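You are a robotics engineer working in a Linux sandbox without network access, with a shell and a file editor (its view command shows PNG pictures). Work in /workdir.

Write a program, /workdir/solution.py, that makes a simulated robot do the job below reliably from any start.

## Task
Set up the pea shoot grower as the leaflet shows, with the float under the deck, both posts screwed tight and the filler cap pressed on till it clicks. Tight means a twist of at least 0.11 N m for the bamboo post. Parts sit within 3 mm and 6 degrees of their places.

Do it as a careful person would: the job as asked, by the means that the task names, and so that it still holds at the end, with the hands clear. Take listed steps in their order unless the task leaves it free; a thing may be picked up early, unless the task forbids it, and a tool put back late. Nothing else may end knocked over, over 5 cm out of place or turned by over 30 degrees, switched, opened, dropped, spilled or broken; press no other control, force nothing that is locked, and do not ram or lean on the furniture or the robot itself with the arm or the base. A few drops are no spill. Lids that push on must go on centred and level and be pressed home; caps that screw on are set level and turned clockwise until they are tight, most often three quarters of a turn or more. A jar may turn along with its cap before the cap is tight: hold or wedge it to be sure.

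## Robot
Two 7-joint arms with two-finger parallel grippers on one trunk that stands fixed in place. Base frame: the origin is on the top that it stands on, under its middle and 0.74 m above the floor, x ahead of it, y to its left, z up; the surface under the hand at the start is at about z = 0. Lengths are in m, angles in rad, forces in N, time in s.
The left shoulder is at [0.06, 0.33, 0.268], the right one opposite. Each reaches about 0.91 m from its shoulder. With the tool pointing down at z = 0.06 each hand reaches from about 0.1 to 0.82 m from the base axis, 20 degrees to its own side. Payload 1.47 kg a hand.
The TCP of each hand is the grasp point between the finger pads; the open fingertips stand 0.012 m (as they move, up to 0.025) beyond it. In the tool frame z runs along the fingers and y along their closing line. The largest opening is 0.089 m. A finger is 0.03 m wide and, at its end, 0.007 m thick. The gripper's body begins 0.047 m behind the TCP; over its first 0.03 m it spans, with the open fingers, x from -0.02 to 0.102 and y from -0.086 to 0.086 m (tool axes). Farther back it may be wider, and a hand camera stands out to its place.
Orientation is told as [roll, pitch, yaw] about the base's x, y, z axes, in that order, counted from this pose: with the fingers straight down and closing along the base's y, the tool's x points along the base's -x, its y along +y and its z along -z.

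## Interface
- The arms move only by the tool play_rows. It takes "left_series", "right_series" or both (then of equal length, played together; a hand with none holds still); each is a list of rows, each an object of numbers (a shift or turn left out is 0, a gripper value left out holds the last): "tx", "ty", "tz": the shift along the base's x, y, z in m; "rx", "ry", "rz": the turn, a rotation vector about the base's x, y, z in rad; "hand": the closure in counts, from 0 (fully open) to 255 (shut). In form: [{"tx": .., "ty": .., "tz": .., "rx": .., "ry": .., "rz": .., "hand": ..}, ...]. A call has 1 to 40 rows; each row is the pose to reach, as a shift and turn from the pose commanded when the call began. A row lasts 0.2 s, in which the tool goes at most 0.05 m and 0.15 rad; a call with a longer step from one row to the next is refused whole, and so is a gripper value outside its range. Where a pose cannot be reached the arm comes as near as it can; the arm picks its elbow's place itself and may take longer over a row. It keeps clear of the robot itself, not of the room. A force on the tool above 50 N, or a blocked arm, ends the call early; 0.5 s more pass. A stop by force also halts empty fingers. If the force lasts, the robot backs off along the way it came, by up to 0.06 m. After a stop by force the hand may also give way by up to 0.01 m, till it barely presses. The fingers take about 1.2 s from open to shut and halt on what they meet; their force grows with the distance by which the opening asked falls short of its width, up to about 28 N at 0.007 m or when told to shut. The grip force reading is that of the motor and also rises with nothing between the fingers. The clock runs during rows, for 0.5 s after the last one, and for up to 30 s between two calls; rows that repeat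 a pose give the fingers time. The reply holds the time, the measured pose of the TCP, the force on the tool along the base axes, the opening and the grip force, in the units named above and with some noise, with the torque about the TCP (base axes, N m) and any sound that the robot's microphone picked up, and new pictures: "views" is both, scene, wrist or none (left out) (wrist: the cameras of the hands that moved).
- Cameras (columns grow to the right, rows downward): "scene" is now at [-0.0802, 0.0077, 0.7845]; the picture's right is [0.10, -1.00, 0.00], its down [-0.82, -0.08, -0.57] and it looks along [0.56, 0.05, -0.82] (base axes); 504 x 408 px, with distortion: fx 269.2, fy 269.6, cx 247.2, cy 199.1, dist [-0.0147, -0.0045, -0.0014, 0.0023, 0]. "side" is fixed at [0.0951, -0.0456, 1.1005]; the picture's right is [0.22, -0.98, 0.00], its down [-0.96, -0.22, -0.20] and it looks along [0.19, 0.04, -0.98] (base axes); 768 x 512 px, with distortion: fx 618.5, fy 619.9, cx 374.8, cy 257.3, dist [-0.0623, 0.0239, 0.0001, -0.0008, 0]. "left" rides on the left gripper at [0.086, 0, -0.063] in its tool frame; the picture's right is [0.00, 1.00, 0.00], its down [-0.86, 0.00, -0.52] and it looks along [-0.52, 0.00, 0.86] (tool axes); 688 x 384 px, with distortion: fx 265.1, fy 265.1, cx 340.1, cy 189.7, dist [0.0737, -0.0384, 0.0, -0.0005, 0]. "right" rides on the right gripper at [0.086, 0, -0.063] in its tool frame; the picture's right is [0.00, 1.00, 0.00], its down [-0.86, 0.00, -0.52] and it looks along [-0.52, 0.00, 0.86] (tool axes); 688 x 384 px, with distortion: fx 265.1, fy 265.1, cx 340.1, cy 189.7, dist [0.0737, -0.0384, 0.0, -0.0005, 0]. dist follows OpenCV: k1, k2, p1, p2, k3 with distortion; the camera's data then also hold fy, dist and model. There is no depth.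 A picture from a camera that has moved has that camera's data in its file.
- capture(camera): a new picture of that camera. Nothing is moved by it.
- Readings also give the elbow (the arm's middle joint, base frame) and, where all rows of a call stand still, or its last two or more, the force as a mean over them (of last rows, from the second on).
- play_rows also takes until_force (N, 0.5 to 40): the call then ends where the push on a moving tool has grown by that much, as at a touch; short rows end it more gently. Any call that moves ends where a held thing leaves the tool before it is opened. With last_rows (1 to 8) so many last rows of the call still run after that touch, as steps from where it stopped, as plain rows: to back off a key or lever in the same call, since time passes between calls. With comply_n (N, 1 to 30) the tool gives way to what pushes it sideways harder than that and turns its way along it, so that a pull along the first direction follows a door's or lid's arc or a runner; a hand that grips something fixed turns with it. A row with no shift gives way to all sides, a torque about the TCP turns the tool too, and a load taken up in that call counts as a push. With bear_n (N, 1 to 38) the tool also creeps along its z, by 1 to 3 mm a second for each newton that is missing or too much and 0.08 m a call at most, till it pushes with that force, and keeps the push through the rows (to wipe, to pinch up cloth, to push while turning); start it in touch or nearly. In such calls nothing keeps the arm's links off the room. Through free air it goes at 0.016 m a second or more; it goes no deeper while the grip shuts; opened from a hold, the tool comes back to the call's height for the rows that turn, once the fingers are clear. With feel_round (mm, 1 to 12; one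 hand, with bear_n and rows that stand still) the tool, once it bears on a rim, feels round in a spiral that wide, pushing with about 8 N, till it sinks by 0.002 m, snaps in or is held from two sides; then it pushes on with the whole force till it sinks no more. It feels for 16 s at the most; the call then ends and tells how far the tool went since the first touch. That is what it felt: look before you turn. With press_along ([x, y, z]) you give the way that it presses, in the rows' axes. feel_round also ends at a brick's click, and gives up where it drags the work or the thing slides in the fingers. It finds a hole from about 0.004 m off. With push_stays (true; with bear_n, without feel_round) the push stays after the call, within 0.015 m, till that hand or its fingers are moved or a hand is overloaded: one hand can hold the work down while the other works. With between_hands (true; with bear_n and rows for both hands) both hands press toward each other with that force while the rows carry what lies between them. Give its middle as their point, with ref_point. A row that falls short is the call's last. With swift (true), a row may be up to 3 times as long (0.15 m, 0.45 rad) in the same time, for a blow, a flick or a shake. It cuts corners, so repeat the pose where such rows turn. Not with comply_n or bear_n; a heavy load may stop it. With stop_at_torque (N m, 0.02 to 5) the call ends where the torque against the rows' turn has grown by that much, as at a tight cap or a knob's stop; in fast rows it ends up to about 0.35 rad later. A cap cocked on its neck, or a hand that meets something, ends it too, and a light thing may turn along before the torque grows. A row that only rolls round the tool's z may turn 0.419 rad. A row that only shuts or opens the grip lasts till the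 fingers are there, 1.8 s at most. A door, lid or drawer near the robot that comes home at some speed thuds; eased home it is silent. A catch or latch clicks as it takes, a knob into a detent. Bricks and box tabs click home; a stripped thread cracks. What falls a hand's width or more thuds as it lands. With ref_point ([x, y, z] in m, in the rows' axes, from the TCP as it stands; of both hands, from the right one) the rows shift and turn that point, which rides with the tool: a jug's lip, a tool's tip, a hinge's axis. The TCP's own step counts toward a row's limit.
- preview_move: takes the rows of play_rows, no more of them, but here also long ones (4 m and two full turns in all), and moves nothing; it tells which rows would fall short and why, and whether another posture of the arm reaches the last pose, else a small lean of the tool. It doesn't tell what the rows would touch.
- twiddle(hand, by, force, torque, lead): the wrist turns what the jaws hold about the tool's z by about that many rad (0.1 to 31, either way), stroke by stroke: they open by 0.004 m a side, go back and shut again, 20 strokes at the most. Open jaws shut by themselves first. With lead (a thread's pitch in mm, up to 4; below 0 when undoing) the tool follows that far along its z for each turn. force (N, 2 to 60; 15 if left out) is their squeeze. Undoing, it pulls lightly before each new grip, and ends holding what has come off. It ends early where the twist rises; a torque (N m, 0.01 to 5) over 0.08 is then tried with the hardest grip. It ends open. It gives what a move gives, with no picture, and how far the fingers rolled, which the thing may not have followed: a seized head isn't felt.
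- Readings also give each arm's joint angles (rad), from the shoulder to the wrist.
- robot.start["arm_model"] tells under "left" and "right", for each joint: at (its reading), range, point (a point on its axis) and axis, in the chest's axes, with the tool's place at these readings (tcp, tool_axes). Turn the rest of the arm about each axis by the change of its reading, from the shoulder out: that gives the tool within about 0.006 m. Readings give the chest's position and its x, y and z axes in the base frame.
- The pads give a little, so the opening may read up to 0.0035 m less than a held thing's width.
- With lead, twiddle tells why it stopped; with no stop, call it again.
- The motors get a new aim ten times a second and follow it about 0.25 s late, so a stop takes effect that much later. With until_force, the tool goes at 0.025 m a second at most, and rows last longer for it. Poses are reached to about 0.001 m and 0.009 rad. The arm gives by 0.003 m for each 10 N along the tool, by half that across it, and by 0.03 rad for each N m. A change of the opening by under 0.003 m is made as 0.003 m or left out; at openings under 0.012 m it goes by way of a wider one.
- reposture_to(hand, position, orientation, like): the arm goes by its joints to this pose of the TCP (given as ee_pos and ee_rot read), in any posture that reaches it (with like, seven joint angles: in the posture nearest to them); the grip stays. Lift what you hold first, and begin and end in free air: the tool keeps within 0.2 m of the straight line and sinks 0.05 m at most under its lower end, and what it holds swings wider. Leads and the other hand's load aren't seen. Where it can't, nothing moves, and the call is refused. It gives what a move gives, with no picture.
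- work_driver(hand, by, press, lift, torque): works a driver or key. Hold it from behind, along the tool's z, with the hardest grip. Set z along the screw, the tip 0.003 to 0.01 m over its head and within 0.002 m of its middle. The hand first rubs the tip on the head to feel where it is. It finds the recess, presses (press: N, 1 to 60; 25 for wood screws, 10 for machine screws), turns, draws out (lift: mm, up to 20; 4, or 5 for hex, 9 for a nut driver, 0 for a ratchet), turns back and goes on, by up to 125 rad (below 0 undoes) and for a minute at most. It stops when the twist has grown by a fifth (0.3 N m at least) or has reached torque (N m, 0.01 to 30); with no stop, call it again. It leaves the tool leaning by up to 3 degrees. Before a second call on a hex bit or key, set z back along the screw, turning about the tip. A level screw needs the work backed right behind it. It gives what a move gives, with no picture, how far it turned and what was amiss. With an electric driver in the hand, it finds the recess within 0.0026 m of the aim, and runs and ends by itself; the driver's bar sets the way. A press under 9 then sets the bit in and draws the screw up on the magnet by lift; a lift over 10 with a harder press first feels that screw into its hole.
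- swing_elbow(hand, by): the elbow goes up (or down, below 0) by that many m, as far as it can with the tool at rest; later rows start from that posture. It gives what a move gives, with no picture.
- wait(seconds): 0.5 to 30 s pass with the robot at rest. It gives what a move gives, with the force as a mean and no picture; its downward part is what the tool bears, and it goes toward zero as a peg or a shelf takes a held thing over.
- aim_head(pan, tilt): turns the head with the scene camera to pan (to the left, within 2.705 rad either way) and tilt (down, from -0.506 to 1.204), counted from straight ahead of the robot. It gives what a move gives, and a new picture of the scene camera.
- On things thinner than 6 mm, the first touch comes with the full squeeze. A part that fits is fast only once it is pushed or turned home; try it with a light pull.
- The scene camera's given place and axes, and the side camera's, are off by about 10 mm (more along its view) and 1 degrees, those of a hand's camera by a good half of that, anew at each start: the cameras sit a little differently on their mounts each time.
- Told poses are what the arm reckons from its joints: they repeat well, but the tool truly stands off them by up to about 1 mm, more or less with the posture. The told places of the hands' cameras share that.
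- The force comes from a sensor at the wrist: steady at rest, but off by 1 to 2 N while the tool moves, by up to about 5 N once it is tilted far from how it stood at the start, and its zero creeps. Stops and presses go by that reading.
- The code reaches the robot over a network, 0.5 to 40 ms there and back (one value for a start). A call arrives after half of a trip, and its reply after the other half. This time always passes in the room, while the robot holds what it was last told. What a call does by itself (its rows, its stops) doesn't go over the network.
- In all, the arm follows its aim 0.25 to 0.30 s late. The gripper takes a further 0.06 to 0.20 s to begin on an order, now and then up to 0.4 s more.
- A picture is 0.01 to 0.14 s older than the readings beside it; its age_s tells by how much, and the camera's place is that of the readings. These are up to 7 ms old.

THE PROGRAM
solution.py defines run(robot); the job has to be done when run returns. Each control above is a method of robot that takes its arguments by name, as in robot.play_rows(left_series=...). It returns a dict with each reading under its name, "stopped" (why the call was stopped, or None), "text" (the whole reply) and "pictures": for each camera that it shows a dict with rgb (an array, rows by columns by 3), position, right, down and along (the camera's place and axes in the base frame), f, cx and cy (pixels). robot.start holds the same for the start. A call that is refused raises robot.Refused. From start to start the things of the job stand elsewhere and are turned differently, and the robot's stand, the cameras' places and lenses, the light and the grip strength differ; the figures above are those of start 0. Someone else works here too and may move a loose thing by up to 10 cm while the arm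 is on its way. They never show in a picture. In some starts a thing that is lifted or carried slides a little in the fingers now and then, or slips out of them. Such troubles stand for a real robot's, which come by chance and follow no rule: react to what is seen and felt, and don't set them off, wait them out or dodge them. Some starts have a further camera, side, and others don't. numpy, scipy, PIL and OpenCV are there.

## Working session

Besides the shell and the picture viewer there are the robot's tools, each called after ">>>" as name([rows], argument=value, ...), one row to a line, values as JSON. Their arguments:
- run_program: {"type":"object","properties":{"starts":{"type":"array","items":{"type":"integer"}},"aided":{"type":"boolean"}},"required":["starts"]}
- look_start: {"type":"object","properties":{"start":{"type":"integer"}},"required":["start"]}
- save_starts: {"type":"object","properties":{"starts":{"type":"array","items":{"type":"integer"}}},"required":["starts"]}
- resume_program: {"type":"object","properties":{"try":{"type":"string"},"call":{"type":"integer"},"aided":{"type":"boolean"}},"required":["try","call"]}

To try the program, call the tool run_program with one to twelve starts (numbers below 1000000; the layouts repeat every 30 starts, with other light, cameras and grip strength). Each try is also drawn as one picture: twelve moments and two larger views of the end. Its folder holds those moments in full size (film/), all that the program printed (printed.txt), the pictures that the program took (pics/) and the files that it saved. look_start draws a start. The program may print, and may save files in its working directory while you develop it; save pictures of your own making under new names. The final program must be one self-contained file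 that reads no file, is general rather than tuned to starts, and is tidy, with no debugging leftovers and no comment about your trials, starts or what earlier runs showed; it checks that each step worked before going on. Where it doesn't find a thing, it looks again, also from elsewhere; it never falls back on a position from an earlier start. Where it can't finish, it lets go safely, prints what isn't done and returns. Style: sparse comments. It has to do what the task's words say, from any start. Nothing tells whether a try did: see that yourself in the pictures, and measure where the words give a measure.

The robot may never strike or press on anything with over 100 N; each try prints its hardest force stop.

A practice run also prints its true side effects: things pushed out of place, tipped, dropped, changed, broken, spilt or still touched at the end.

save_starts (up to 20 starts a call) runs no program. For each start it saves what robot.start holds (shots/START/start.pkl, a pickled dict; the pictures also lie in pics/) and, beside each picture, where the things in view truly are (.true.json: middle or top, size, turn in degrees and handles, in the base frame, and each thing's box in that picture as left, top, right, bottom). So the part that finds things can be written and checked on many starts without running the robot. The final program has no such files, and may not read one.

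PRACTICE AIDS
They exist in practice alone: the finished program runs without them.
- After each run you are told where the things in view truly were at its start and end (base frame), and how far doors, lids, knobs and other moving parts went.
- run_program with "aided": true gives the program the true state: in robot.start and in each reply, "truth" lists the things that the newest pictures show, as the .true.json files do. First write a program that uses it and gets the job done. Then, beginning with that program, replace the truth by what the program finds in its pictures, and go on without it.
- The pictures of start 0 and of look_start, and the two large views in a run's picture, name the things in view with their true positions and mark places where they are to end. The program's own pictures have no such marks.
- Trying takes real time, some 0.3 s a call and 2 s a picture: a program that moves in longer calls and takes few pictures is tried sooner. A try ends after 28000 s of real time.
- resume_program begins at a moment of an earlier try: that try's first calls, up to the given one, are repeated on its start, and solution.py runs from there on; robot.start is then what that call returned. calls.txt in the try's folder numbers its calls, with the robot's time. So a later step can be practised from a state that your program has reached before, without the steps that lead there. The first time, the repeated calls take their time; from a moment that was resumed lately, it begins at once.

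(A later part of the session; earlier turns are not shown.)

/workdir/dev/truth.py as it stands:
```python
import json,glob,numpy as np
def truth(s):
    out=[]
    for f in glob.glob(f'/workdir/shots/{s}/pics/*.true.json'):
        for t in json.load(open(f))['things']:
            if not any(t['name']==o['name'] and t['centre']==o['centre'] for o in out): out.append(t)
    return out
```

```bash
cd /workdir && sed -n 520,860p solution.py
```

```text
    return Rotation.from_matrix(B[:3, :3] @ A[:3, :3].T).as_rotvec()


class Arm:
    def __init__(self, robot, side):
        self.robot, self.side = robot, side
        self.sign = 1 if side == "left" else -1
        self.shoulder = np.array([0.06, 0.33 * self.sign])
        self.mount, self.bias, self.wood, self.heard = np.zeros(6), np.zeros(6), None, ""
        self.read(robot.start)

    def read(self, reply):
        self.reply = reply
        self.told = np.r_[self.reading("ee_pos"), self.reading("ee_rot")]
        self.opening = float(self.reading("width"))
        self.heard += str(reply.get("heard") or "")
        return reply

    def reading(self, name):
        return np.array(self.reply[f"{self.side}_{name}"], float)

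    @property
    def pose(self):
        return nudged(posed(self.told), self.bias, self.told[:3])

    def azimuth(self, p):
        return np.arctan2(p[1] - self.shoulder[1], p[0] - self.shoulder[0])

    def twist(self, T):
        """About the last joint's angle: zero when the camera faces the arm's own shoulder."""
        return wrap(facing(T) - self.azimuth(T[:3, 3]) - np.pi)

    def between(self, A, B, stride):
        """Poses along the line from A to B, turning the way that the wrist's range allows."""
        t = np.linspace(0, 1, 101)[:, None]
        p = A[:3, 3] + t * (B[:3, 3] - A[:3, 3])
        twists = self.twist(A), self.twist(B)
        yaw = self.azimuth(p.T)[:, None] + np.pi + twists[0] + t * (twists[1] - twists[0])
        leans = [Rotation.from_matrix(spin(-UP * facing(T)) @ T[:3, :3] @ DOWN).as_rotvec() for T in (A, B)]
        turns = Rotation.from_rotvec(yaw * UP) * Rotation.from_rotvec(leans[0] + t * (leans[1] - leans[0]))
        steps = np.maximum(np.linalg.norm(np.diff(p, axis=0), axis=1) / stride, (turns[1:] * turns[:-1].inv()).magnitude() / 0.12)
        run = np.r_[0, np.cumsum(steps + 1e-9)]
        at = np.interp(np.linspace(0, run[-1], int(np.ceil(run[-1] - 1e-3)) + 1)[1:-1], run, t[:, 0])
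        return [frame(A[:3, 3] + s * (B[:3, 3] - A[:3, 3]), R @ DOWN) for s, R in zip(at, Slerp(t[:, 0], turns)(np.r_[at, 1]).as_matrix())] + [B]

    def rows(self, poses):
        here, turn, rows = self.pose, np.zeros(3), []
        for T in poses:
            short = turn_between(here, T)
            turn = min(short, short - 2 * np.pi * unit(short), key=lambda r: np.linalg.norm(r - turn))
            rows.append(dict(zip(ROW_KEYS, map(float, np.r_[T[:3, 3] - here[:3, 3], turn]))))
        return rows

    def play(self, rows, **options):
        """Tells whether the tool met the force asked for; any other stop is a failure."""
        stopped = self.read(self.robot.play_rows(**{self.side + "_series": rows}, **options))["stopped"]
        if stopped and "as was asked" not in stopped:
            raise Failed(stopped)
        return bool(stopped)

    def follow(self, poses, opening=None, views=None, **options):
        while poses:
            turned = np.cumsum([np.linalg.norm(turn_between(A, B)) for A, B in zip([self.pose] + poses, poses)])
            n = min(40, np.searchsorted(turned, 2.8))
            rows, poses = self.rows(poses[:n]), poses[n:]
            if opening is not None:
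                rows[0]["hand"] = self.counts(opening)
            if self.play(rows, **({"views": views} if views and not poses else {}), **options):
                return True
            if poses:
                poses = self.between(self.pose, poses[0], 0.04) + poses[1:]
        return False

    def move(self, *targets, stride=0.04, hold=0, **options):
        """Goes through the targets. Tells whether a touch ended the move."""
        poses = []
        for A, B in zip((self.pose,) + targets, targets):
            poses += self.between(A, B, stride) + [B]
        return self.follow(poses[:-1] + [poses[-1]] * hold, **options)

    def snapped(self, T, point=np.zeros(3)):
        """The pose that the motors can hold and that best puts the tool's point where T has it."""
        T = nudged(T, -self.bias, T[:3, 3])
        angles = wrap(Rotation.from_matrix(T[:3, :3] @ DOWN).as_euler("xyz") - self.told[3:])
        S = posed(np.r_[0, 0, 0, self.told[3:] + np.round(angles / GRID[3:]) * GRID[3:]])
        S[:3, 3] = self.told[:3] + np.round((apply(T, point) - apply(S, point) - self.told[:3]) / MM) * MM
        return nudged(S, self.bias, S[:3, 3])

    def reaches(self, *targets):
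        poses = []
        for A, B in zip((self.pose,) + targets, targets):
            poses += self.between(A, B, 0.04)[::-5][::-1]
        reply = self.robot.preview_move(**{self.side + "_series": self.rows(poses[-40:])})
        return not any("fall short" in key and value for key, value in reply.items())

    @staticmethod
    def counts(opening):
        return int(np.clip(round((OPEN - opening) / OPEN * 255), 0, 255))

    def grip(self, opening):
        self.play([{"hand": self.counts(opening)}, {}])

    def holds(self, hold):
        return abs(self.opening - hold.width) < 0.004 and self.reading("gripper_force") > 0.5

    def look(self, *targets, **options):
        """Moves, comes to rest and takes a picture with the hand's camera."""
        self.move(*(targets or [self.pose]), hold=2, views="wrist", **options)
        pictures = self.reply.get("pictures") or {}
        picture = pictures.get(self.side) or self.robot.capture(camera=self.side)["pictures"][self.side]
        view = View(picture, self.mount, self.opening)
        view.wood = self.wood
        self.bias = np.r_[view.tool[:3, 3] - self.told[:3], turn_between(posed(self.told), view.tool)]
        return view

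    def unwind(self):
        """Brings the arm into its plain posture, elbow up, over its own side of the table."""
        joints = self.reading("joint angles")
        if abs(self.sign * joints[6] - self.twist(self.pose)) > 2 or abs(self.twist(self.pose)) > 2.9 or abs(self.told[1]) > 0.55:
            self.read(self.robot.reposture_to(hand=self.side, position=[0.36, 0.36 * self.sign, 0.33], orientation=[0, 0, 0.6 * self.sign],
                                              like=[0, -0.4, 0, 2.1, 0, 1.4, -2.5]))

    def raise_elbow(self):
        """Takes an elbow that has drifted sideways out of the other arm's way."""
        if abs(np.sin(self.reading("joint angles")[2])) > 0.4:
            self.read(self.robot.swing_elbow(hand=self.side, by=0.2))

    def viewpoint(self, x, y, z, yaw, lean=0.0, ahead=0.0):
        """A pose given for the left arm, mirrored for the right; ahead swings the fingers forward."""
        return frame((x, y * self.sign, z), spin([0, -ahead, 0]) @ tool_axes(yaw * self.sign, lean))


class Thing:
    def __init__(self, part, pose):
        self.part, self.look, self.pose, self.turned = part, part, pose, 0.0


class Body:
    """Convex solids that ride with the tool."""

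    def __init__(self, solids):
        planes = [np.unique(np.round(ConvexHull(s).equations, 5), axis=0) for s in solids]
        self.planes, self.first = np.vstack(planes), np.cumsum([0] + [len(p) for p in planes[:-1]])
        self.corners = np.vstack(solids)
        self.low, self.high = self.corners.min(0) - 0.03, self.corners.max(0) + 0.03

    def clearance(self, T, cloud, floor=0.0):
        q = apply(inverse(T), cloud)
        q = q[((q > self.low) & (q < self.high)).all(1)]
        nearest = np.maximum.reduceat(q @ self.planes[:, :3].T + self.planes[:, 3], self.first, axis=1).min(initial=0.03)
        return min(nearest, apply(T, self.corners)[:, 2].min() - floor)


def palm_solids(opening):
    w = opening / MM / 2
    return [box(-10, 10, -w - 47, w + 47, -75, -42), np.r_[box(-24, 28, -52, 52, -46, -45), box(-38, 38, -55, 55, -145, -95)],
            box(-56, -30, -17, 17, -122, -78), box(20, 110, -20, 20, -105, -50), box(-52, 52, -52, 52, -330, -145)]


class Hold:
    """How a part is gripped (mm): the point that the fingertips reach, its width there, the opening asked on a soft one."""

    def __init__(self, point, width, soft=0.0, turns=(0.0,)):
        self.point, self.width, self.soft, self.turns = np.array(point) * MM, width * MM, soft * MM, turns
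        self.wide, self.loose = self.width + 0.014, self.width + 0.008

    def grasp(self, turn, lean):
        """The tool's pose in the part's frame."""
        R = tool_axes(turn, lean)
        pads = self.point + UP * (0.008 * np.cos(lean) + (0 if self.soft else self.dip(lean)))
        return frame(pads - R[:, 2] * (fingertip(self.width) - 0.008), R)

    @staticmethod
    def dip(lean):
        """How much lower the fingertips' corners reach when the tool leans."""
        return min(0.016 * abs(np.sin(lean)), 0.005)


BALANCED = np.arctan2(-NECK[1], -NECK[0]) + np.pi / 2
HOLDS = {FLOAT: Hold((0, 0, 58), 5), CAP: Hold((0, 0, 6), 31), POST: Hold((0, 0, 90), 22), POT: Hold((0, 0, 42), 54),
         SEEDLING: Hold((0, 0, 40), 36, soft=31.3), DOME: Hold((0, 0, 68), 17.5), RAIL: Hold((-20, 0, 1.5), 24),
         DECK: Hold((*NECK, 8.5), 22, turns=[BALANCED + half + off for half in (0, np.pi) for off in (0, -0.4, 0.4)])}


def strain(arm, T):
    """How awkward a tool pose is for the arm; infinite where it is out of reach."""
    wrist = T[:3, 3] - 0.27 * T[:3, 2] - np.r_[arm.shoulder, 0.268]
    near, twist = np.linalg.norm(wrist[:2]), abs(arm.twist(T))
    if near < 0.185 or np.linalg.norm(wrist) > 0.71 or twist > 2.85:
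        return np.inf
    return max(0.215 - near, 0) * 30 + max(twist - 2.3, 0) * 2 + 0.03 * twist


def ranked_poses(arm, part, pose, grasp, opening, cloud, tried=()):
    """The tool poses that hold the part at pose in that grasp, with their costs, best first."""
    fingers, palm = Body(finger_solids(opening)), Body(palm_solids(opening))
    cloud = cloud[np.linalg.norm(cloud[:, :2] - pose[:2, 3], axis=1) < 0.3]
    ranked = []
    for k in range(part.ways):
        T = pose @ flat(0, 0, 0, 2 * np.pi * k / part.ways) @ grasp
        cost = strain(arm, T) + sum(gap(T, other) < 0.02 and np.linalg.norm(turn_between(T, other)) < 0.6 for other in tried)
        if cost < np.inf:
            close, wide = fingers.clearance(T, cloud, -0.004), palm.clearance(T, cloud, 0.012)
            if close > 0.0005 and wide > 0.003:
                ranked.append((cost + 2 * max(1 - close / 0.006, 0) + 2 * max(1 - wide / 0.02, 0), T))
    return sorted(ranked, key=lambda r: r[0])


def route(arm, goal, cloud, opening, load=()):
    """Waypoints up, across and down to goal, crossing at the least height that is clear."""
    here = arm.pose
    body = Body(finger_solids(opening) + palm_solids(opening) + list(load))
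    for height in np.arange(min(here[2, 3], goal[2, 3]), 0.42, 0.015):
        A, B = (moved(T, z=max(height - T[2, 3], 0)) for T in (here, goal))
        if all(body.clearance(T, cloud, 0.015) > 0.016 for T in [A] + arm.between(A, B, 0.02)):
            break
    return [T for T, other in ((A, here), (B, goal)) if T[2, 3] > other[2, 3] + MM] + [goal]


class Step:
    """A part and its seat on the part of an earlier step.

    Heights above the seat (mm): hover, at which it is carried there; touch, at which it first bears;
    rim, which the fingertips have to stay above."""

    def __init__(self, part, on, seat, hover, touch=0.0, rim=-np.inf):
        self.part, self.on, self.seat = part, on, frame(np.array(seat) * MM)
        self.hover, self.touch, self.rim = hover * MM, touch * MM, rim * MM
        self.home = on.home @ self.seat if on else self.seat

    def fall(self, grasp):
        """How far above the seat the part has to be let go."""
        return max(self.rim - tips(grasp, HOLDS[self.part].width), 0.0)


BASE = Step(TROUGH, None, (0, 0, 0), 0)
LID = Step(DECK, BASE, (0, 0, 65), 35)
POTS = [Step(POT, LID, (*xy, -40.3), 53, rim=46.5) for xy in POT_SEATS]
STEPS = ([Step(FLOAT, BASE, (*STEM, 8), 31), LID, Step(CAP, LID, (*NECK, 11.3), 22, touch=1.5)]
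         + [Step(POST, BASE, (*xy, 72), 26, touch=4.2) for xy in STUDS] + POTS
         + [Step(SEEDLING, pot, (0, 0, 3.8), 64, rim=56.5) for pot in POTS]
         + [Step(DOME, pot, (0, 0, 44.3), 42) for pot in POTS] + [Step(RAIL, BASE, (0, STUDS[0][1], 188), 26)])

PARK = (0.36, 0.40, 0.33, 0.6)
OVER_MIDDLE = [(0.34, 0.02, 0.28, 0.0, -0.4), (0.38, 0.0, 0.30, 2.6, -0.3)]
OVER_TRAY = [(0.40, 0.33, 0.28, 2.9), (0.33, 0.33, 0.28, 1.57, -0.4)]
BESIDE_TRAY = [(0.36, 0.44, 0.30, 0.6, -0.3), (0.34, 0.20, 0.30, 1.2, -0.4)]
AT_LEAFLET = [(0.44, 0.12, 0.28, 0.1, 0, 0.2), (0.44, -0.06, 0.21, -0.2), (0.44, -0.03, 0.21, 0.4, 0, 0.45), (0.46, -0.04, 0.26, 0.9, 0, 0.1),
              (0.47, 0.0, 0.22, 1.57, 0, 0.5), (0.46, 0.1, 0.28, 2.2, 0, 0.6), (0.46, 0.03, 0.22, 2.7, 0, 0.8)]
KIT = {"left": (DECK, RAIL, FLOAT, CAP, POST), "right": (POT, SEEDLING, DOME)}
HEIGHTS = {DECK: (0.020, 0.003), RAIL: (0.012, 0.003)}
SEATED_GAP = 0.0028


class Job:
    def __init__(self, robot):
        self.robot = robot
        self.arms = [Arm(robot, "left"), Arm(robot, "right")]
        self.arm, self.load, self.inspector = self.arms[1], None, None
        self.loose, self.fitted, self.tried, self.board = [], {}, [], np.zeros((0, 3))

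    def things(self, without=None):
        return [t for t in list(self.fitted.values()) + self.loose if t is not without]

    def wanted(self, part):
        return sum(step.part is part and step not in self.fitted for step in STEPS)

    def cloud(self, without=None):
        return np.vstack([self.board] + [apply(t.pose, t.part.cloud) for t in self.things(without)])

    def seat(self, step):
        return self.fitted[step.on].pose @ step.seat

    def target(self, step):
        """The seat, drawn a little toward its place on the trough so that the parts' play does not add up."""
        seat = self.seat(step)
        off = (self.fitted[BASE].pose @ step.home - seat)[:2, 3]
        return moved(seat, *unit(off) * min(np.linalg.norm(off) / 2, 0.0007) * (step.part is not CAP))

    def way(self, goal, opening=0.0):
        solids = [apply(self.load.held, s) for s in self.load.part.bulk] if self.load else []
        return route(self.arm, goal, self.cloud(self.load), max(self.arm.opening, opening), solids)

    def visit(self, goal, opening=OPEN):
        return self.arm.look(*self.way(goal, opening), opening=opening)

    def overview(self, viewpoints):
        return [self.visit(self.arm.viewpoint(*p)) for p in viewpoints]

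    def park(self):
        self.arm.move(*self.way(self.arm.viewpoint(*PARK)))
        self.arm.raise_elbow()

    def use(self, arm):
        if arm is not self.arm:
            self.park()
            self.arm = arm

    def prepare(self):
        """Calibrates each hand's camera and finds the leaflet, the trough and the parts."""
        for arm in self.arms:
            arm.unwind()
        self.arms[0].move(self.arms[0].viewpoint(*PARK))
        for arm in self.arms[::-1]:
            self.use(arm)
            views = [arm.look(arm.viewpoint(*p)) for p in OVER_MIDDLE[:1] + AT_LEAFLET + OVER_TRAY]
            arm.mount, doubt, marks = solve_mount(views)
            if doubt > 0.002:
                raise Failed("the hand's camera could not be calibrated")
            self.board = max(self.board, leaning_board(marks), key=len)
            arm.wood = wood_tone(views[:1] + views[-2:])
            for view in views:
                view.wood = arm.wood
            self.level(self.find_trough(views[:1]))
            for view in views:
                view.remount(arm.mount)
            self.survey(views[-2:], KIT[arm.side])

    def find_trough(self, views):
        """Searches for the trough, also from other places. Returns the views that show it."""
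        for viewpoints in ((), OVER_MIDDLE, BESIDE_TRAY):
            views = self.overview(viewpoints) or views
            for T in search(TROUGH, views, standing(TROUGH, 0), (0.12, 0.55, -0.3, 0.35)):
                self.fitted.setdefault(BASE, Thing(TROUGH, T))
                self.shift(BASE, moved(T, z=-T[2, 3]))
                return views
        raise Failed("the trough was not found")

    def level(self, views):
        """Corrects the camera's place along the fingers so that the trough stands on the table."""
        T, share = best_fit(TROUGH, around(self.fitted[BASE].pose, 0.005), views, [0.003, 0.003, 0.002, 0, 0, 0.02])
        if share > 0.8:
            self.arm.mount[:3] += CAMERA[2, :3] * np.clip(T[2, 3], -0.003, 0.003) / -views[0].tool[2, 2]

    def survey(self, views, kit):
        """Finds the loose parts of these kinds on the present arm's side."""
        area = (0.1, 0.6, *sorted((-0.05 * self.arm.sign, 0.68 * self.arm.sign)))
        for part in kit:
            count = self.wanted(part)
            known, self.loose = [t for t in self.loose if t.part is part], [t for t in self.loose if t.part is not part]
            if count:
```

```bash
cd /workdir && sed -n 860,1200p solution.py
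```

```text
            if count:
                rests = [T for z in HEIGHTS.get(part, (0.004,)) for T in standing(part, z)]
                clear = [view.without(t for t in self.things() if not t.part.round or t not in self.loose) for view in views]
                found = [Thing(part, T) for T in search(part, clear, rests, area, count)]
                self.loose += (found + [t for t in known if all(gap(t.pose, f.pose) > 0.02 for f in found)])[:count]

    def shift(self, step, pose):
        """Moves a fitted part, and all that rests on it, to where it was seen."""
        change = pose @ inverse(self.fitted[step].pose)
        self.fitted[step].pose = pose
        for other, thing in self.fitted.items():
            if other.on is step:
                self.shift(other, change @ thing.pose)

    def uncovered(self, view, step):
        """The view without the fitted parts that may cover this one."""
        return view.without(t for s, t in self.fitted.items() if s not in (step, step.on) and t.part not in (TROUGH, DECK, FLOAT))

    def track(self, step, view, slack):
        """Updates the places of a fitted part and of those under it. Tells how well the best of them was seen."""
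        seen = self.track(step.on, view, slack) if step.on else 0.0
        thing = self.fitted[step]
        start = thing.pose if step.on else moved(thing.pose, z=-thing.pose[2, 3])
        starts = around(start, 0.005) if slack > 0.003 and not step.on else [start]
        T, share = best_fit(thing.look, starts, [self.uncovered(view, step)],
                            [slack, slack, 0 if step.on else MM / 2, 0, 0, 0 if thing.part.round else 6 * slack], (4 + 1000 * slack, 3, 2, 2))
        if share > 0.5 and gap(T, thing.pose) < max(3 * slack, 0.003):
            self.shift(step, T)
        return max(share, seen)

    def inspect(self):
        """Looks straight down on the trough and updates its place."""
        for _ in range(3):
            trough = self.fitted[BASE].pose
            body, cloud, poses = Body(finger_solids(OPEN) + palm_solids(OPEN)), self.cloud(), []
            for k, height in product((1, 3), (0.27, 0.3, 0.33, 0.36)):
                R = tool_axes(heading(trough) + k * np.pi / 2, -0.5)
                T = frame(trough[:3, 3] + UP * height - R @ CAMERA[:3, 3], R)
                poses.append((strain(self.arm, T) + 10 * height + 9 * (body.clearance(T, cloud) < 0.016), T))
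            poses = [T for _, T in sorted(poses, key=lambda p: p[0])]
            view = self.visit(next((T for T in poses if self.arm.reaches(T)), poses[0]))
            if self.track(LID if LID in self.fitted else BASE, view, 0.004) > 0.65:
                self.inspector = self.arm
                return view
            self.find_trough([view])
        raise Failed("the trough was not found")

    def plan(self, step, thing):
        """Picks the arm, and the tool's poses for taking the thing and for letting it go."""
        hold = HOLDS[thing.part]
        for arm in sorted(self.arms, key=lambda a: np.linalg.norm(thing.pose[:2, 3] - a.shoulder)):
            self.use(arm)
            if self.inspector is not arm:
                self.inspect()
            plans, cloud = [], self.cloud(thing)
            for turn, lean in product(hold.turns, (0, 0.15, -0.15, 0.3, -0.3, 0.45)):
                grasp = hold.grasp(turn, lean)
                seat = moved(self.seat(step), z=step.fall(grasp))
                picks = ranked_poses(arm, thing.part, thing.pose, grasp, hold.wide, cloud, self.tried)
                places = ranked_poses(arm, thing.part, seat, grasp, hold.loose, cloud) if picks else []
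                odd = 2 * abs(lean) + 3 * abs(np.sin(turn - hold.turns[0]))
                plans += [(a + b + odd + 0.04 * abs(arm.twist(A) - arm.twist(B)), A, B) for (a, A), (b, B) in product(picks[:6], places[:6])]
            plans.sort(key=lambda p: p[0])
            for cost, A, B in plans[::1 + len(plans) // 15]:
                if arm.reaches(moved(A, z=0.06), A, moved(B, z=step.hover), B):
                    self.tried.append(A)
                    return A, B
        raise Failed("no way to take it")

    def over(self, thing, tool):
        """The tool raised until its fingertips are clear of the thing."""
        top = apply(thing.pose, thing.part.corners)[:, 2].max()
        return moved(tool, z=np.round(top + 0.022 - tips(tool, HOLDS[thing.part].width), 3))

    def reach_down(self, tool):
        """Brings the open fingers straight down to the pose, feeling for what is in the way."""
        arm, above = self.arm, self.arm.snapped(tool)
        arm.move(moved(above, z=arm.pose[2, 3] - above[2, 3] - 0.012))
        arm.move(arm.snapped(tool), stride=0.004, until_force=4)
        if np.linalg.norm(arm.pose[:3, 3] - tool[:3, 3]) > 0.003:
            raise Failed("the fingers did not get there")

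    def take(self, thing, tool):
        arm, part, hold = self.arm, thing.part, HOLDS[thing.part]
        grasp = inverse(thing.pose) @ tool
        view = self.visit(self.over(thing, tool), hold.wide)
        turn = 0 if part.round else 0.02
        starts = [nudged(thing.pose, np.r_[UP * rise, thing.pose[:3, 1] * pitch], thing.pose[:3, 3])
                  for rise, pitch in product((0, -0.004, 0.004), (0, -0.035, 0.035))]
        T, share = best_fit(part, around(thing.pose, 0.003) if part.round else starts, [view], [0.003, 0.003, 0.001, turn, turn, turn], WIDE)
        if share < 0.5 or gap(T, thing.pose) > 0.008:
            self.loose.remove(thing)
            raise Failed("it is no longer where it was seen")
        thing.pose = thing.home = T
        self.reach_down(T @ grasp)
        arm.grip(hold.soft)
        if not arm.holds(hold):
            raise Failed("the fingers did not close on it")
        thing.taken, thing.held = arm.pose, inverse(arm.pose) @ T
        thing.held[1, 3] -= apply(thing.held, hold.point)[1]
        self.load, arm.heard = thing, ""

    def find_load(self, view):
        """The held part's pose in the picture, if it is seen: it may have slid or swung between the pads."""
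        part, closing = self.load.part, view.tool[:3, 1]
        T, axes = view.tool @ self.load.held, np.c_[np.cross(closing, UP), closing, UP]
        pivot = apply(T, HOLDS[part].point + UP * 0.008)
        pitches, yaws = (0,) if part.round else (0, -0.08, 0.08), (0, -0.06, 0.06, -0.12, 0.12) if part is DECK else (0,)
        starts = [nudged(T, np.r_[-UP * slide, closing * pitch + UP * yaw], pivot) for slide, yaw, pitch in product((0, 0.005), yaws, pitches)]
        slack = [0.0004, 0.0004, MM, 0.01, 0.01 if part.round else 0.03, 0.01 * (not part.round)]
        pose, share = best_fit(part, starts, [view], slack, WIDE, pivot, axes, enough=0.45 if part.round else 0.88)
        if part is DOME:
            starts = [nudged(pose, np.r_[0, 0, 0, axes[:, 0] * roll], pivot) for roll in (0, -0.04, 0.04, -0.08, 0.08)]
            pose = best_fit(GLASS, starts, [view], [0, 0, 0, 0.02, 0.02, 0], (4, 3, 2, 2), pivot, axes)[0]
        if not self.arm.holds(HOLDS[part]):
            return None
        return pose if share > 0.33 else T if part is SEEDLING else None

    def aim(self, seat):
        """The tool pose that has the held part at the seat."""
        part, held = self.load.part, self.load.held
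        off, period = wrap(heading(self.arm.pose @ held) - heading(seat)), 2 * np.pi / part.ways
        tool = seat @ flat(0, 0, 0, off if part.round else np.round(off / period) * period) @ inverse(held)
        return self.arm.snapped(tool, held[:3, 3])

    def ease_down(self, tool):
        self.arm.move(tool, stride=0.0015, until_force=3.5)

    def lower(self, seat, past):
        """Lowers the held part until it bears, giving way to where an edge pushes it. Tells its height over the seat."""
        arm, free = self.arm, self.arm.reading("contact_force")
        for _ in range(4):
            tool = self.aim(seat)
            arm.move(moved(tool, z=np.round(arm.pose[2, 3] - tool[2, 3], 3) + MM))
            self.ease_down(moved(self.aim(seat), z=-past))
            height, push = (arm.pose @ self.load.held)[2, 3] - seat[2, 3], (arm.reading("contact_force") - free)[:2]
            if height < SEATED_GAP or np.linalg.norm(push) < 0.6:
                break
            seat = moved(seat, *unit(push) * 0.0012)
        return height

    def lies_flat(self, seat):
        """Whether both ends of a long part have come down: it can pivot in the fingers when one end catches."""
        pose, slab = self.find_load(self.arm.look()), self.load.part.solids[0]
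        return pose is None or apply(pose, slab[slab[:, 2] == 0])[:, 2].max() < seat[2, 3] + 0.0045

    def hover(self, step, view):
        """Lines the held part up over its seat, by the hand's camera."""
        arm, long = self.arm, not step.part.round
        for _ in range(4):
            pose = self.find_load(view)
            if pose is None:
                raise Failed("it is not in the fingers as it should be")
            self.load.pose, self.load.held = pose, inverse(view.tool) @ pose
            if self.track(step.on, view.without([self.load]), MM / 3 if long else MM) < 0.3 and not long:
                raise Failed("its seat is not to be seen")
            tool = self.aim(moved(self.target(step), z=step.hover))
            if np.linalg.norm((tool - arm.pose)[:3, 3]) < 0.005 and np.linalg.norm(turn_between(tool, arm.pose)) < 0.04:
                return
            view = arm.look(tool)
        raise Failed("it cannot be lined up")

    def bring(self, step, tool):
        arm = self.arm
        view = arm.look(*self.way(moved(tool, z=step.hover - step.fall(inverse(self.load.held)))), stride=0.03)
        for offset in around(frame(), 0.0016):
            self.hover(step, view)
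            fall, above = step.fall(inverse(self.load.held)), arm.pose
            seat = moved(self.target(step) @ offset, z=fall + step.touch)
            height = self.lower(seat, 0 if fall else 0.005)
            if -0.004 < height < SEATED_GAP and (step.part.round or self.lies_flat(seat)):
                return
            view = arm.look(moved(arm.pose, z=above[2, 3] - arm.pose[2, 3]), stride=0.01)
        raise Failed("it does not go onto its seat")

    def back_off(self, thing):
        return self.arm.look(moved(self.over(thing, self.arm.pose), z=0.015), stride=0.015)

    def release(self):
        """Opens the fingers and looks from above the part."""
        thing, self.load = self.load, None
        thing.pose = self.arm.pose @ thing.held
        hold = HOLDS[thing.part]
        if hold.soft:
            self.arm.grip(hold.width + MM)
        self.arm.grip(hold.loose)
        return self.back_off(thing)

    def stand_over(self, step, grasp, opening):
        """Brings the handier arm upright over a fitted part. Returns the tool pose of that grasp on it."""
        def tool(arm):
            p = self.seat(step)[:3, 3] + UP * step.touch
            return flat(*p, arm.azimuth(p) + np.pi + 1.3) @ grasp

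        for arm in sorted(self.arms, key=lambda a: strain(a, tool(a)) + (a is not self.arm)):
            self.use(arm)
            above = self.over(self.fitted[step], tool(arm))
            if arm.reaches(*self.way(above), tool(arm)):
                self.track(step.on, self.visit(above, opening), 0.002)
                return tool(arm)
        raise Failed("it is out of reach")

    def press(self, step):
        """Presses the cap with the shut fingertips until it clicks."""
        if "snap" not in self.arm.heard:
            tool = self.stand_over(step, frame(UP * (CAP.height + fingertip(0) + 0.002), DOWN), HOLDS[CAP].loose)
            self.arm.grip(0)
            self.reach_down(tool)
        arm = self.arm
        for force in (16, 27, 38, 38):
            if "snap" not in arm.heard:
                arm.play([{}] * 10, bear_n=force, press_along=[0, 0, -1])
        view = arm.look(moved(arm.pose, z=0.035), stride=0.01, opening=HOLDS[CAP].wide)
        if "snap" not in arm.heard:
            raise Failed("it did not click")
        return view

    def screw(self, step):
        """Turns the post until the twist rises; one that binds early is taken off its thread again."""
        hold = HOLDS[POST]
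        self.reach_down(self.stand_over(step, hold.grasp(0, 0), hold.wide))
        arm, post = self.arm, self.fitted[step]
        reply = arm.read(self.robot.twiddle(hand=arm.side, by=28.8, force=30, torque=0.17, lead=1.25))
        post.turned += reply["fingers rolled"]
        tight = "torque" in (reply["stopped"] or "")
        if tight and post.turned < 10:
            arm.read(self.robot.twiddle(hand=arm.side, by=-post.turned - 2, force=30, lead=-1.25))
            arm.grip(hold.loose)
            post.turned, tight = 0.0, False
        view = self.back_off(post)
        if not tight:
            raise Failed("it did not tighten")
        return view

    def sits(self, step, view, lift):
        """Whether the picture shows the part on its seat."""
        thing = self.fitted[step]
        self.track(step.on, view, 0.002)
        seat = moved(self.seat(step), z=lift)
        seat = seat @ flat(0, 0, 0, np.pi * (thing.part.ways == 2 and seat[:3, 0] @ thing.pose[:3, 0] < 0))
        views = [self.uncovered(view, step)]
        T, share = fit(thing.look, seat, views, [0.002, 0.002, 0, 0, 0, 0.01 * (not thing.part.round)])
        thing.pose = T if share > 0.5 and gap(T, seat) < 0.003 else seat
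        return share > 0.35 and gap(T, seat) < 0.004 and colour_score(thing.look, T, views) > 0.05

    def confirm(self, step, view, lift=0.0):
        self.fitted[step].look = SEATED.get(step.part, step.part)
        if not self.sits(step, view or self.inspect(), lift) and not self.sits(step, self.inspect(), lift):
            del self.fitted[step]
            raise Failed("it is not seen on its seat")

    def install(self, step):
        if step not in self.fitted:
            thing = min((t for t in self.loose if t.part is step.part), key=lambda t: abs(t.pose[1, 3]), default=None)
            if thing is None:
                raise Failed("it is not among the parts seen")
            pick, place = self.plan(step, thing)
            self.take(thing, pick)
            self.bring(step, place)
            view = self.release()
            self.loose.remove(thing)
            self.fitted[step] = thing
            self.confirm(step, None if step.part in (FLOAT, DECK) else view, step.touch)
        if step.part is CAP:
            self.confirm(step, self.press(step))
        if step.part is POST:
            self.confirm(step, self.screw(step))
        if step.part is POST or step is STEPS[-2]:
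            self.inspector = None

    def let_go(self):
        """Takes a part that is still held back to where it stood, and lifts the hand clear."""
        arm, thing = self.arm, self.load
        if thing and arm.holds(HOLDS[thing.part]):
            arm.move(*self.way(moved(thing.taken, z=0.025)), stride=0.03)
            self.ease_down(moved(thing.taken, z=-MM))
            self.release()
            thing.pose = thing.home
            return
        if thing:
            self.loose.remove(thing)
        self.load = None
        if arm.reading("gripper_force") > 0.5 and arm.opening > 0.003:
            arm.grip(arm.opening + 0.008)
        if arm.pose[2, 3] < 0.25:
            arm.move(moved(arm.pose, z=0.05), stride=0.015)

    def fell_in(self, step):
        """Whether a part that has gone missing is seen on its seat."""
        self.fitted[step] = Thing(step.part, self.seat(step))
        try:
            self.confirm(step, None, step.touch)
        except (Failed, self.robot.Refused):
            self.fitted.pop(step, None)
        return step in self.fitted

    def look_again(self, step):
        """Looks for the parts anew: over their own tray, on the seat if one is missing, and from elsewhere."""
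        kit = next(kit for kit in KIT.values() if step.part in kit)
        for arm, viewpoints in product(sorted(self.arms, key=lambda a: KIT[a.side] != kit), (OVER_TRAY, BESIDE_TRAY)):
            self.use(arm)
            self.survey(self.overview(viewpoints), kit)
            seen = sum(t.part is step.part for t in self.loose)
            if (seen < self.wanted(step.part) and self.fell_in(step)) or seen:
                return
        raise Failed("it was not found")

    def work(self, step):
        self.tried = []
        for attempt in range(6):
            try:
                if attempt:
                    self.let_go()
                    self.inspector = None
                    if step not in self.fitted:
                        self.look_again(step)
                return self.install(step)
            except (Failed, self.robot.Refused) as trouble:
                print(f"{step.part.name}: {trouble}")
        raise Failed(f"gave up on the {step.part.name}")


def run(robot):
    job, todo = Job(robot), list(STEPS)
    try:
        job.prepare()
        while todo:
            job.work(todo[0])
            todo.pop(0)
    except (Failed, robot.Refused) as trouble:
        print(f"Stopped: {trouble}. Not done: {', '.join(step.part.name for step in todo)}.")
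    for clear in (job.let_go, job.park):
        try:
            clear()
        except (Failed, robot.Refused) as trouble:
            print(f"The hand is not clear: {trouble}")
```

```bash
cd /workdir && cat tmp/o29.py; head -c 1500 tmp/d32.txt; echo; python3 tmp/o29.py tmp/d32.txt | head -60; ls runs | tail -30; ls runs/032_start121; cat dev/lib.py
```

```text
exec(open('/workdir/dev/offs.py').read().split("if __name__")[0])
# trough x y yaw | deck | pot seed dome x3 | post post
D="""100 322 15 17 327 0 247 -9 248 -10 248 -9 324 13 323 13 323 13 397 36 398 35 397 36 401 99 210 40
101 357 16 -83 343 14 348 92 348 92 349 92 357 15 357 14 358 14 366 -61 365 -60 366 -62 426 -76 402 122
102 342 -15 15 346 -31 268 -37 269 -37 267 -37 342 -16 343 -16 342 -17 419 4 422 4 419 4 424 65 231 14
103 381 15 -18 376 0 307 38 308 39 307 38 379 12 379 12 380 14 455 -10 454 -9 455 -10 493 39 303 100
104 340 -23 123 353 -16 382 -88 381 -87 382 -88 341 -23 341 -23 341 -23 299 43 300 44 299 42 238 30 346 -138
105 338 12 -146 329 24 401 56 400 56 401 56 337 13 338 15 337 13 272 -32 272 -32 273 -32 286 -90 452 20
106 339 -6 -175 338 10 417 2 418 2 417 1 340 -4 341 -5 340 -5 261 -12 262 -12 261 -12 244 -72 443 -54
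107 331 -22 -171 329 -7 408 -9 409 -10 409 -9 332 -21 332 -21 332 -20 255 -33 257 -33 256 -33 241 -93 439 -63
108 373 67 -163 369 81 448 91 447 91 447 91 373 68 373 69 373 68 299 43 301 43 299 43 294 -18 485 42
110 334 28 -112 320 33 363 99 362 98 363 99 334 28 333 27 333 28 304 -44 304 -44 304 -44 349 -86 424 99
111 348 34 -163 344 48 424 58 423 58 424 58 349 34 348 35 348 35 274 11 276 11 274 11 269 -50 460 9"""
import collections
def report(D):
  A=collections.defaultdict(list)
  for l in D.splitlines():
    v=np.array(l.split(),float); th=[dict(name='grower trough',centre=np.r_[v[1:3],43]/1000,yaw=v[3])]
    names=[('pot deck',75)]+[('plant pot',53),('seedling',66),('seedling dome',108)]*3+[('bamboo post',138)]*2
    th+=[dict(name=n,centre=np.r_[p,z]/1000) for (n,z),p in zip(names,v[4:].reshape(-1,2))]
    o=offsets(th); print(int(v[0]),' '.join('%s(%.1f,%.1f)%s'%(n[:2],d[0],d[1],'!!'*int(np.linalg.norm(d)>2.6)) for (n,k),(d,t) in sorted(o.items()) if n not in('post','dome')))
    for (n,k),(d,t) in o.items():
        A[n].append(d[:2]); par={'seedling':('pot',k),'dome':('pot',k),'pot':('deck',0)}.get(n)
        if par in o: A[n+' vs parent'].append((d-o[par][0])[:2])
  for n,v in A.items():
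    v=np.array(v); r=np.linalg.norm(v,axis=1); print('%-22s'%n,len(v),'mean',v.mean(0),'sd',v.std(0),'rms %.2f max %.1f'%(np.sqrt((r**2).mean()),r.max()))
if len(sys.argv)>1: D=open(sys.argv[1]).read().strip()
report(D)
121 337 50 24 344 36 266 19 267 18 267 18 337 49 337 48 336 50 409 80 408 80 408 80 406 142 223 61
123 331 16 -11 329 0 255 29 255 29 254 28 331 14 332 15 331 15 408 0 406 0 408 0 440 53 244 90
124 346 33 -95 331 34 351 110 352 110 351 110 345 33 345 34 345 33 338 -46 338 -47 338 -46 395 -71 411 128
125 359 24 -47 350 14 307 80 308 80 307 80 360 24 362 23 360 24 414 -33 416 -31 414 -33 470 -9 332 136
126 322 20 -21 317 6 249 48 248 50 249 49 322 20 322 20 322 20 394 -9 394 -8 395 -8 436 37 249 110
129 295 34 98 310 35 307 -45 307 -47 306 -44 297 32 296 32 296 32 285 111 284 113 284 110 225 125 251 -73
130 322 15 17 326 0 247 -9 248 -9 247 -8 321 13 321 12 322 13 397 36 398 37 397 36 401 98 209 40
131 358 16 -83 342 15 346 94 346 96 347 93 357 15 357 15 357 15 365 -61 367 -61 365 -61 426 -77 403 122
132 342 -15 15 346 -29 267 -36 267 -36 266 -36 342 -16 342 -16 341 -17 417 6 416 6 417 5 424 66 231 14
144 277 48 171 280 63 354 37 354 37 353 38 277 49 275 50 277 49 201 60 201 60 201 62 169 7 367 -23
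158 289 79 147 298 91 355 35 355 35 356 36 290 79 291 78 289 79 225 122 225 123 225 122 175 87 341 -23

121 de(0.6,-0.1) po(-0.1,1.9) po(-0.6,0.6) po(0.3,-0.2) se(0.4,0.6) se(-1.0,-0.3) se(-0.6,0.2)
123 de(0.7,-0.8) po(0.1,-0.2) po(0.1,-0.7) po(0.8,-0.0) se(0.1,-0.2) se(0.9,0.5) se(-1.1,-0.4)
124 de(0.3,-0.1) po(0.4,-0.4) po(0.2,-0.1) po(2.0,-0.7) se(0.4,0.6) se(-0.8,-0.2) se(3.0,-0.6)!!
125 de(0.9,1.2) po(0.9,1.4) po(0.5,1.3) po(1.5,1.3) se(1.6,2.1)!! se(2.6,2.1)!! se(1.5,4.1)!!
126 de(0.6,-0.1) po(-0.5,0.4) po(0.2,0.8) po(0.3,-0.1) se(-2.2,1.9)!! se(0.2,0.8) se(-0.1,0.8)
129 de(-0.7,-0.4) po(-2.1,-0.8) po(-2.0,-1.1) po(0.4,0.4) se(-4.1,-0.6)!! se(-1.8,-0.1) se(2.5,1.1)!!
130 de(-0.1,-0.3) po(-0.9,0.1) po(-1.2,-0.4) po(0.8,-0.4) se(0.1,-0.2) se(-1.4,-1.3) se(2.0,0.2)
131 de(-0.9,-0.9) po(-1.4,-1.8) po(0.8,-0.0) po(-0.3,-0.9) se(-3.4,-1.6)!! se(0.8,-0.0) se(-0.0,1.1)
132 de(0.0,0.5) po(-0.6,0.3) po(-0.4,0.1) po(0.2,1.9) se(-0.6,0.3) se(-0.4,0.1) se(-0.8,2.2)
144 de(-1.0,-0.1) po(-0.6,0.4) po(-0.1,0.2) po(-0.8,0.8) se(-0.6,0.4) se(2.0,-0.5) se(-0.8,0.8)
158 de(-0.9,0.5) po(-1.8,1.8) po(-0.8,0.9) po(-0.4,0.9) se(-1.8,1.8) se(-2.2,1.2) se(0.2,0.0)
deck                   11 mean [-0.04 -0.05] sd [0.69 0.57] rms 0.89 max 1.5
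pot                    33 mean [-0.15  0.23] sd [0.92 0.87] rms 1.30 max 2.5
pot vs parent          33 mean [-0.11  0.29] sd [0.79 0.62] rms 1.05 max 2.1
seedling               33 mean [-0.17  0.52] sd [1.63 1.11] rms 2.05 max 4.3
seedling vs parent     33 mean [-0.02  0.28] sd [1.08 0.84] rms 1.39 max 2.8
dome                   33 mean [-0.13  0.29] sd [0.92 0.86] rms 1.30 max 2.2
dome vs parent         33 mean [0.02 0.06] sd [0.59 0.81] rms 1.00 max 2.0
post                   22 mean [ 0.01 -0.04] sd [0.26 0.2 ] rms 0.33 max 0.6
030_start112
030_start113
030_start114
030_start115
030_start116
030_start117
030_start118
030_start119
030_start120
030_start127
030_start128
030_start139
031_start128
032_start121
032_start122
032_start123
032_start124
032_start125
032_start126
032_start129
032_start130
032_start131
032_start132
032_start144
032_start158
033_start122
034_start47
034_start48
034_start50
034_start53
calls.txt
film
film.png
log.txt
pics
printed.txt
shots.pkl
solution.py
states.pkl
import sys, glob, pickle, json, time
sys.path.insert(0, '/workdir/dev')
for f in sorted(glob.glob('/workdir/src/*.py')):
    exec(compile(''.join(l if not l.rstrip().endswith('#D') else '\n' for l in open(f)), f, 'exec'))
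np.set_printoptions(linewidth=220, suppress=True, precision=2)
from truth import truth
def show(T): return '[%.1f %.1f %.1f | yaw %.1f tilt %.2f,%.2f]' % (*(T[:3, 3] * 1000), np.degrees(heading(T)), *np.degrees(T[:2, 2]))
NAMES = {'grower trough': TROUGH, 'water float': FLOAT, 'pot deck': DECK, 'plant pot': POT, 'seedling': SEEDLING, 'seedling dome': DOME, 'bamboo rail': RAIL, 'filler cap': CAP, 'bamboo post': POST}
def true_things(st):
    out = []
    for t in truth(st % 30):
        if t['name'] not in NAMES: continue
        p = NAMES[t['name']]; T = flat(*t['centre'][:2], t['foot_top_z'][0], np.radians(t['yaw']))
        if p is TROUGH: T = T @ frame((0, -0.015, 0))
        out.append((p, T))
    return out
def load(run):
    S = pickle.load(open(f'/workdir/runs/{run}/shots.pkl', 'rb'))
    M = {}
    for l in open(f'/workdir/runs/{run}/log.txt'):
        if l.startswith('MOUNT'): M[l.split()[1]] = np.array(l[l.index('[') + 1:l.index(']')].split(), float) / 1000
    V = []
    for s in S:
        v = View(s[2], M.get(s[1], s[4]), s[3][s[1] + '_width']); v.side = s[1]; v.reply = s[3]; V.append(v)
    return V
def draw(v, items, scale=1.1, tag=''):
    im = cv2.resize(np.ascontiguousarray(v.rgb[:, :, ::-1]), None, fx=scale, fy=scale, interpolation=cv2.INTER_CUBIC)
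    for part, T in items:
        P, px, n = outline(part, T, v)
        for p in (px + 0.5) * scale - 0.5: cv2.circle(im, tuple(np.round(p * 16).astype(int)), 8, (0, 0, 255), -1, cv2.LINE_AA, 4)
    im = np.ascontiguousarray(im[::-1, ::-1]); cv2.putText(im, str(tag), (5, 20), 0, 0.6, (0, 255, 255), 2)
    return im
def sheet(ims, cols=2, out='/workdir/tmp/a.png'):
    ims = list(ims)
    while len(ims) % cols: ims.append(ims[0] * 0)
    cv2.imwrite(out, np.vstack([np.hstack(ims[i:i + cols]) for i in range(0, len(ims), cols)]))
def load(run):
    S = pickle.load(open(f'/workdir/runs/{run}/shots.pkl', 'rb')); V = []
    try: st = pickle.load(open(f'/workdir/runs/{run}/states.pkl', 'rb')); st = st[min(st)]['arms']
    except OSError: st = None
    M = {l.split()[1]: np.array(l[l.index('[') + 1:l.index(']')].split(), float) / 1000 for l in open(f'/workdir/runs/{run}/log.txt') if l.startswith('MOUNT')}
    for s in S:
        k = int(s[1] == 'right')
        v = View(s[2], st[k][0] if st else M.get(s[1], s[4]), s[3][s[1] + '_width']); v.side = s[1]; v.reply = s[3]; v.wood = st[k][1] if st else None; V.append(v)
    return V
def states(run): return list(pickle.load(open(f'/workdir/runs/{run}/states.pkl', 'rb')).values())
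def crop(v, p, items=(), half=(66, 66), s=3, tag='', gain=1.0):
    c = v.project(np.array(p)); x0, y0 = np.round(c - half)
    Mx = np.array([[s, 0, -x0 * s + (s - 1) / 2], [0, s, -y0 * s + (s - 1) / 2]], float)
    im = cv2.warpAffine(np.ascontiguousarray(v.rgb[:, :, ::-1]), Mx, (int(2 * half[0] * s), int(2 * half[1] * s)), flags=cv2.INTER_CUBIC)
    im = (255 * (im / 255.) ** (1 / gain)).astype(np.uint8)
    for part, T in items:
        P, px, n = outline(part, T, v, 5)
        for q in px @ Mx[:, :2].T + Mx[:, 2]: cv2.circle(im, tuple(np.round(q * 16).astype(int)), 20, (0, 0, 255), -1, cv2.LINE_AA, 4)
    im = np.ascontiguousarray(im[::-1, ::-1]); cv2.putText(im, str(tag), (3, 15), 0, 0.5, (0, 255, 255), 1)
    return im
def truth_of(v, part=None, near=None):
    out = []
    for t in v.reply.get('truth') or []:
        if t['name'] in NAMES and (part is None or NAMES[t['name']] is part): out.append(t)
    if near is not None: out = sorted(out, key=lambda t: np.linalg.norm(np.array(t['centre']) - near))[:1]
    return out
```

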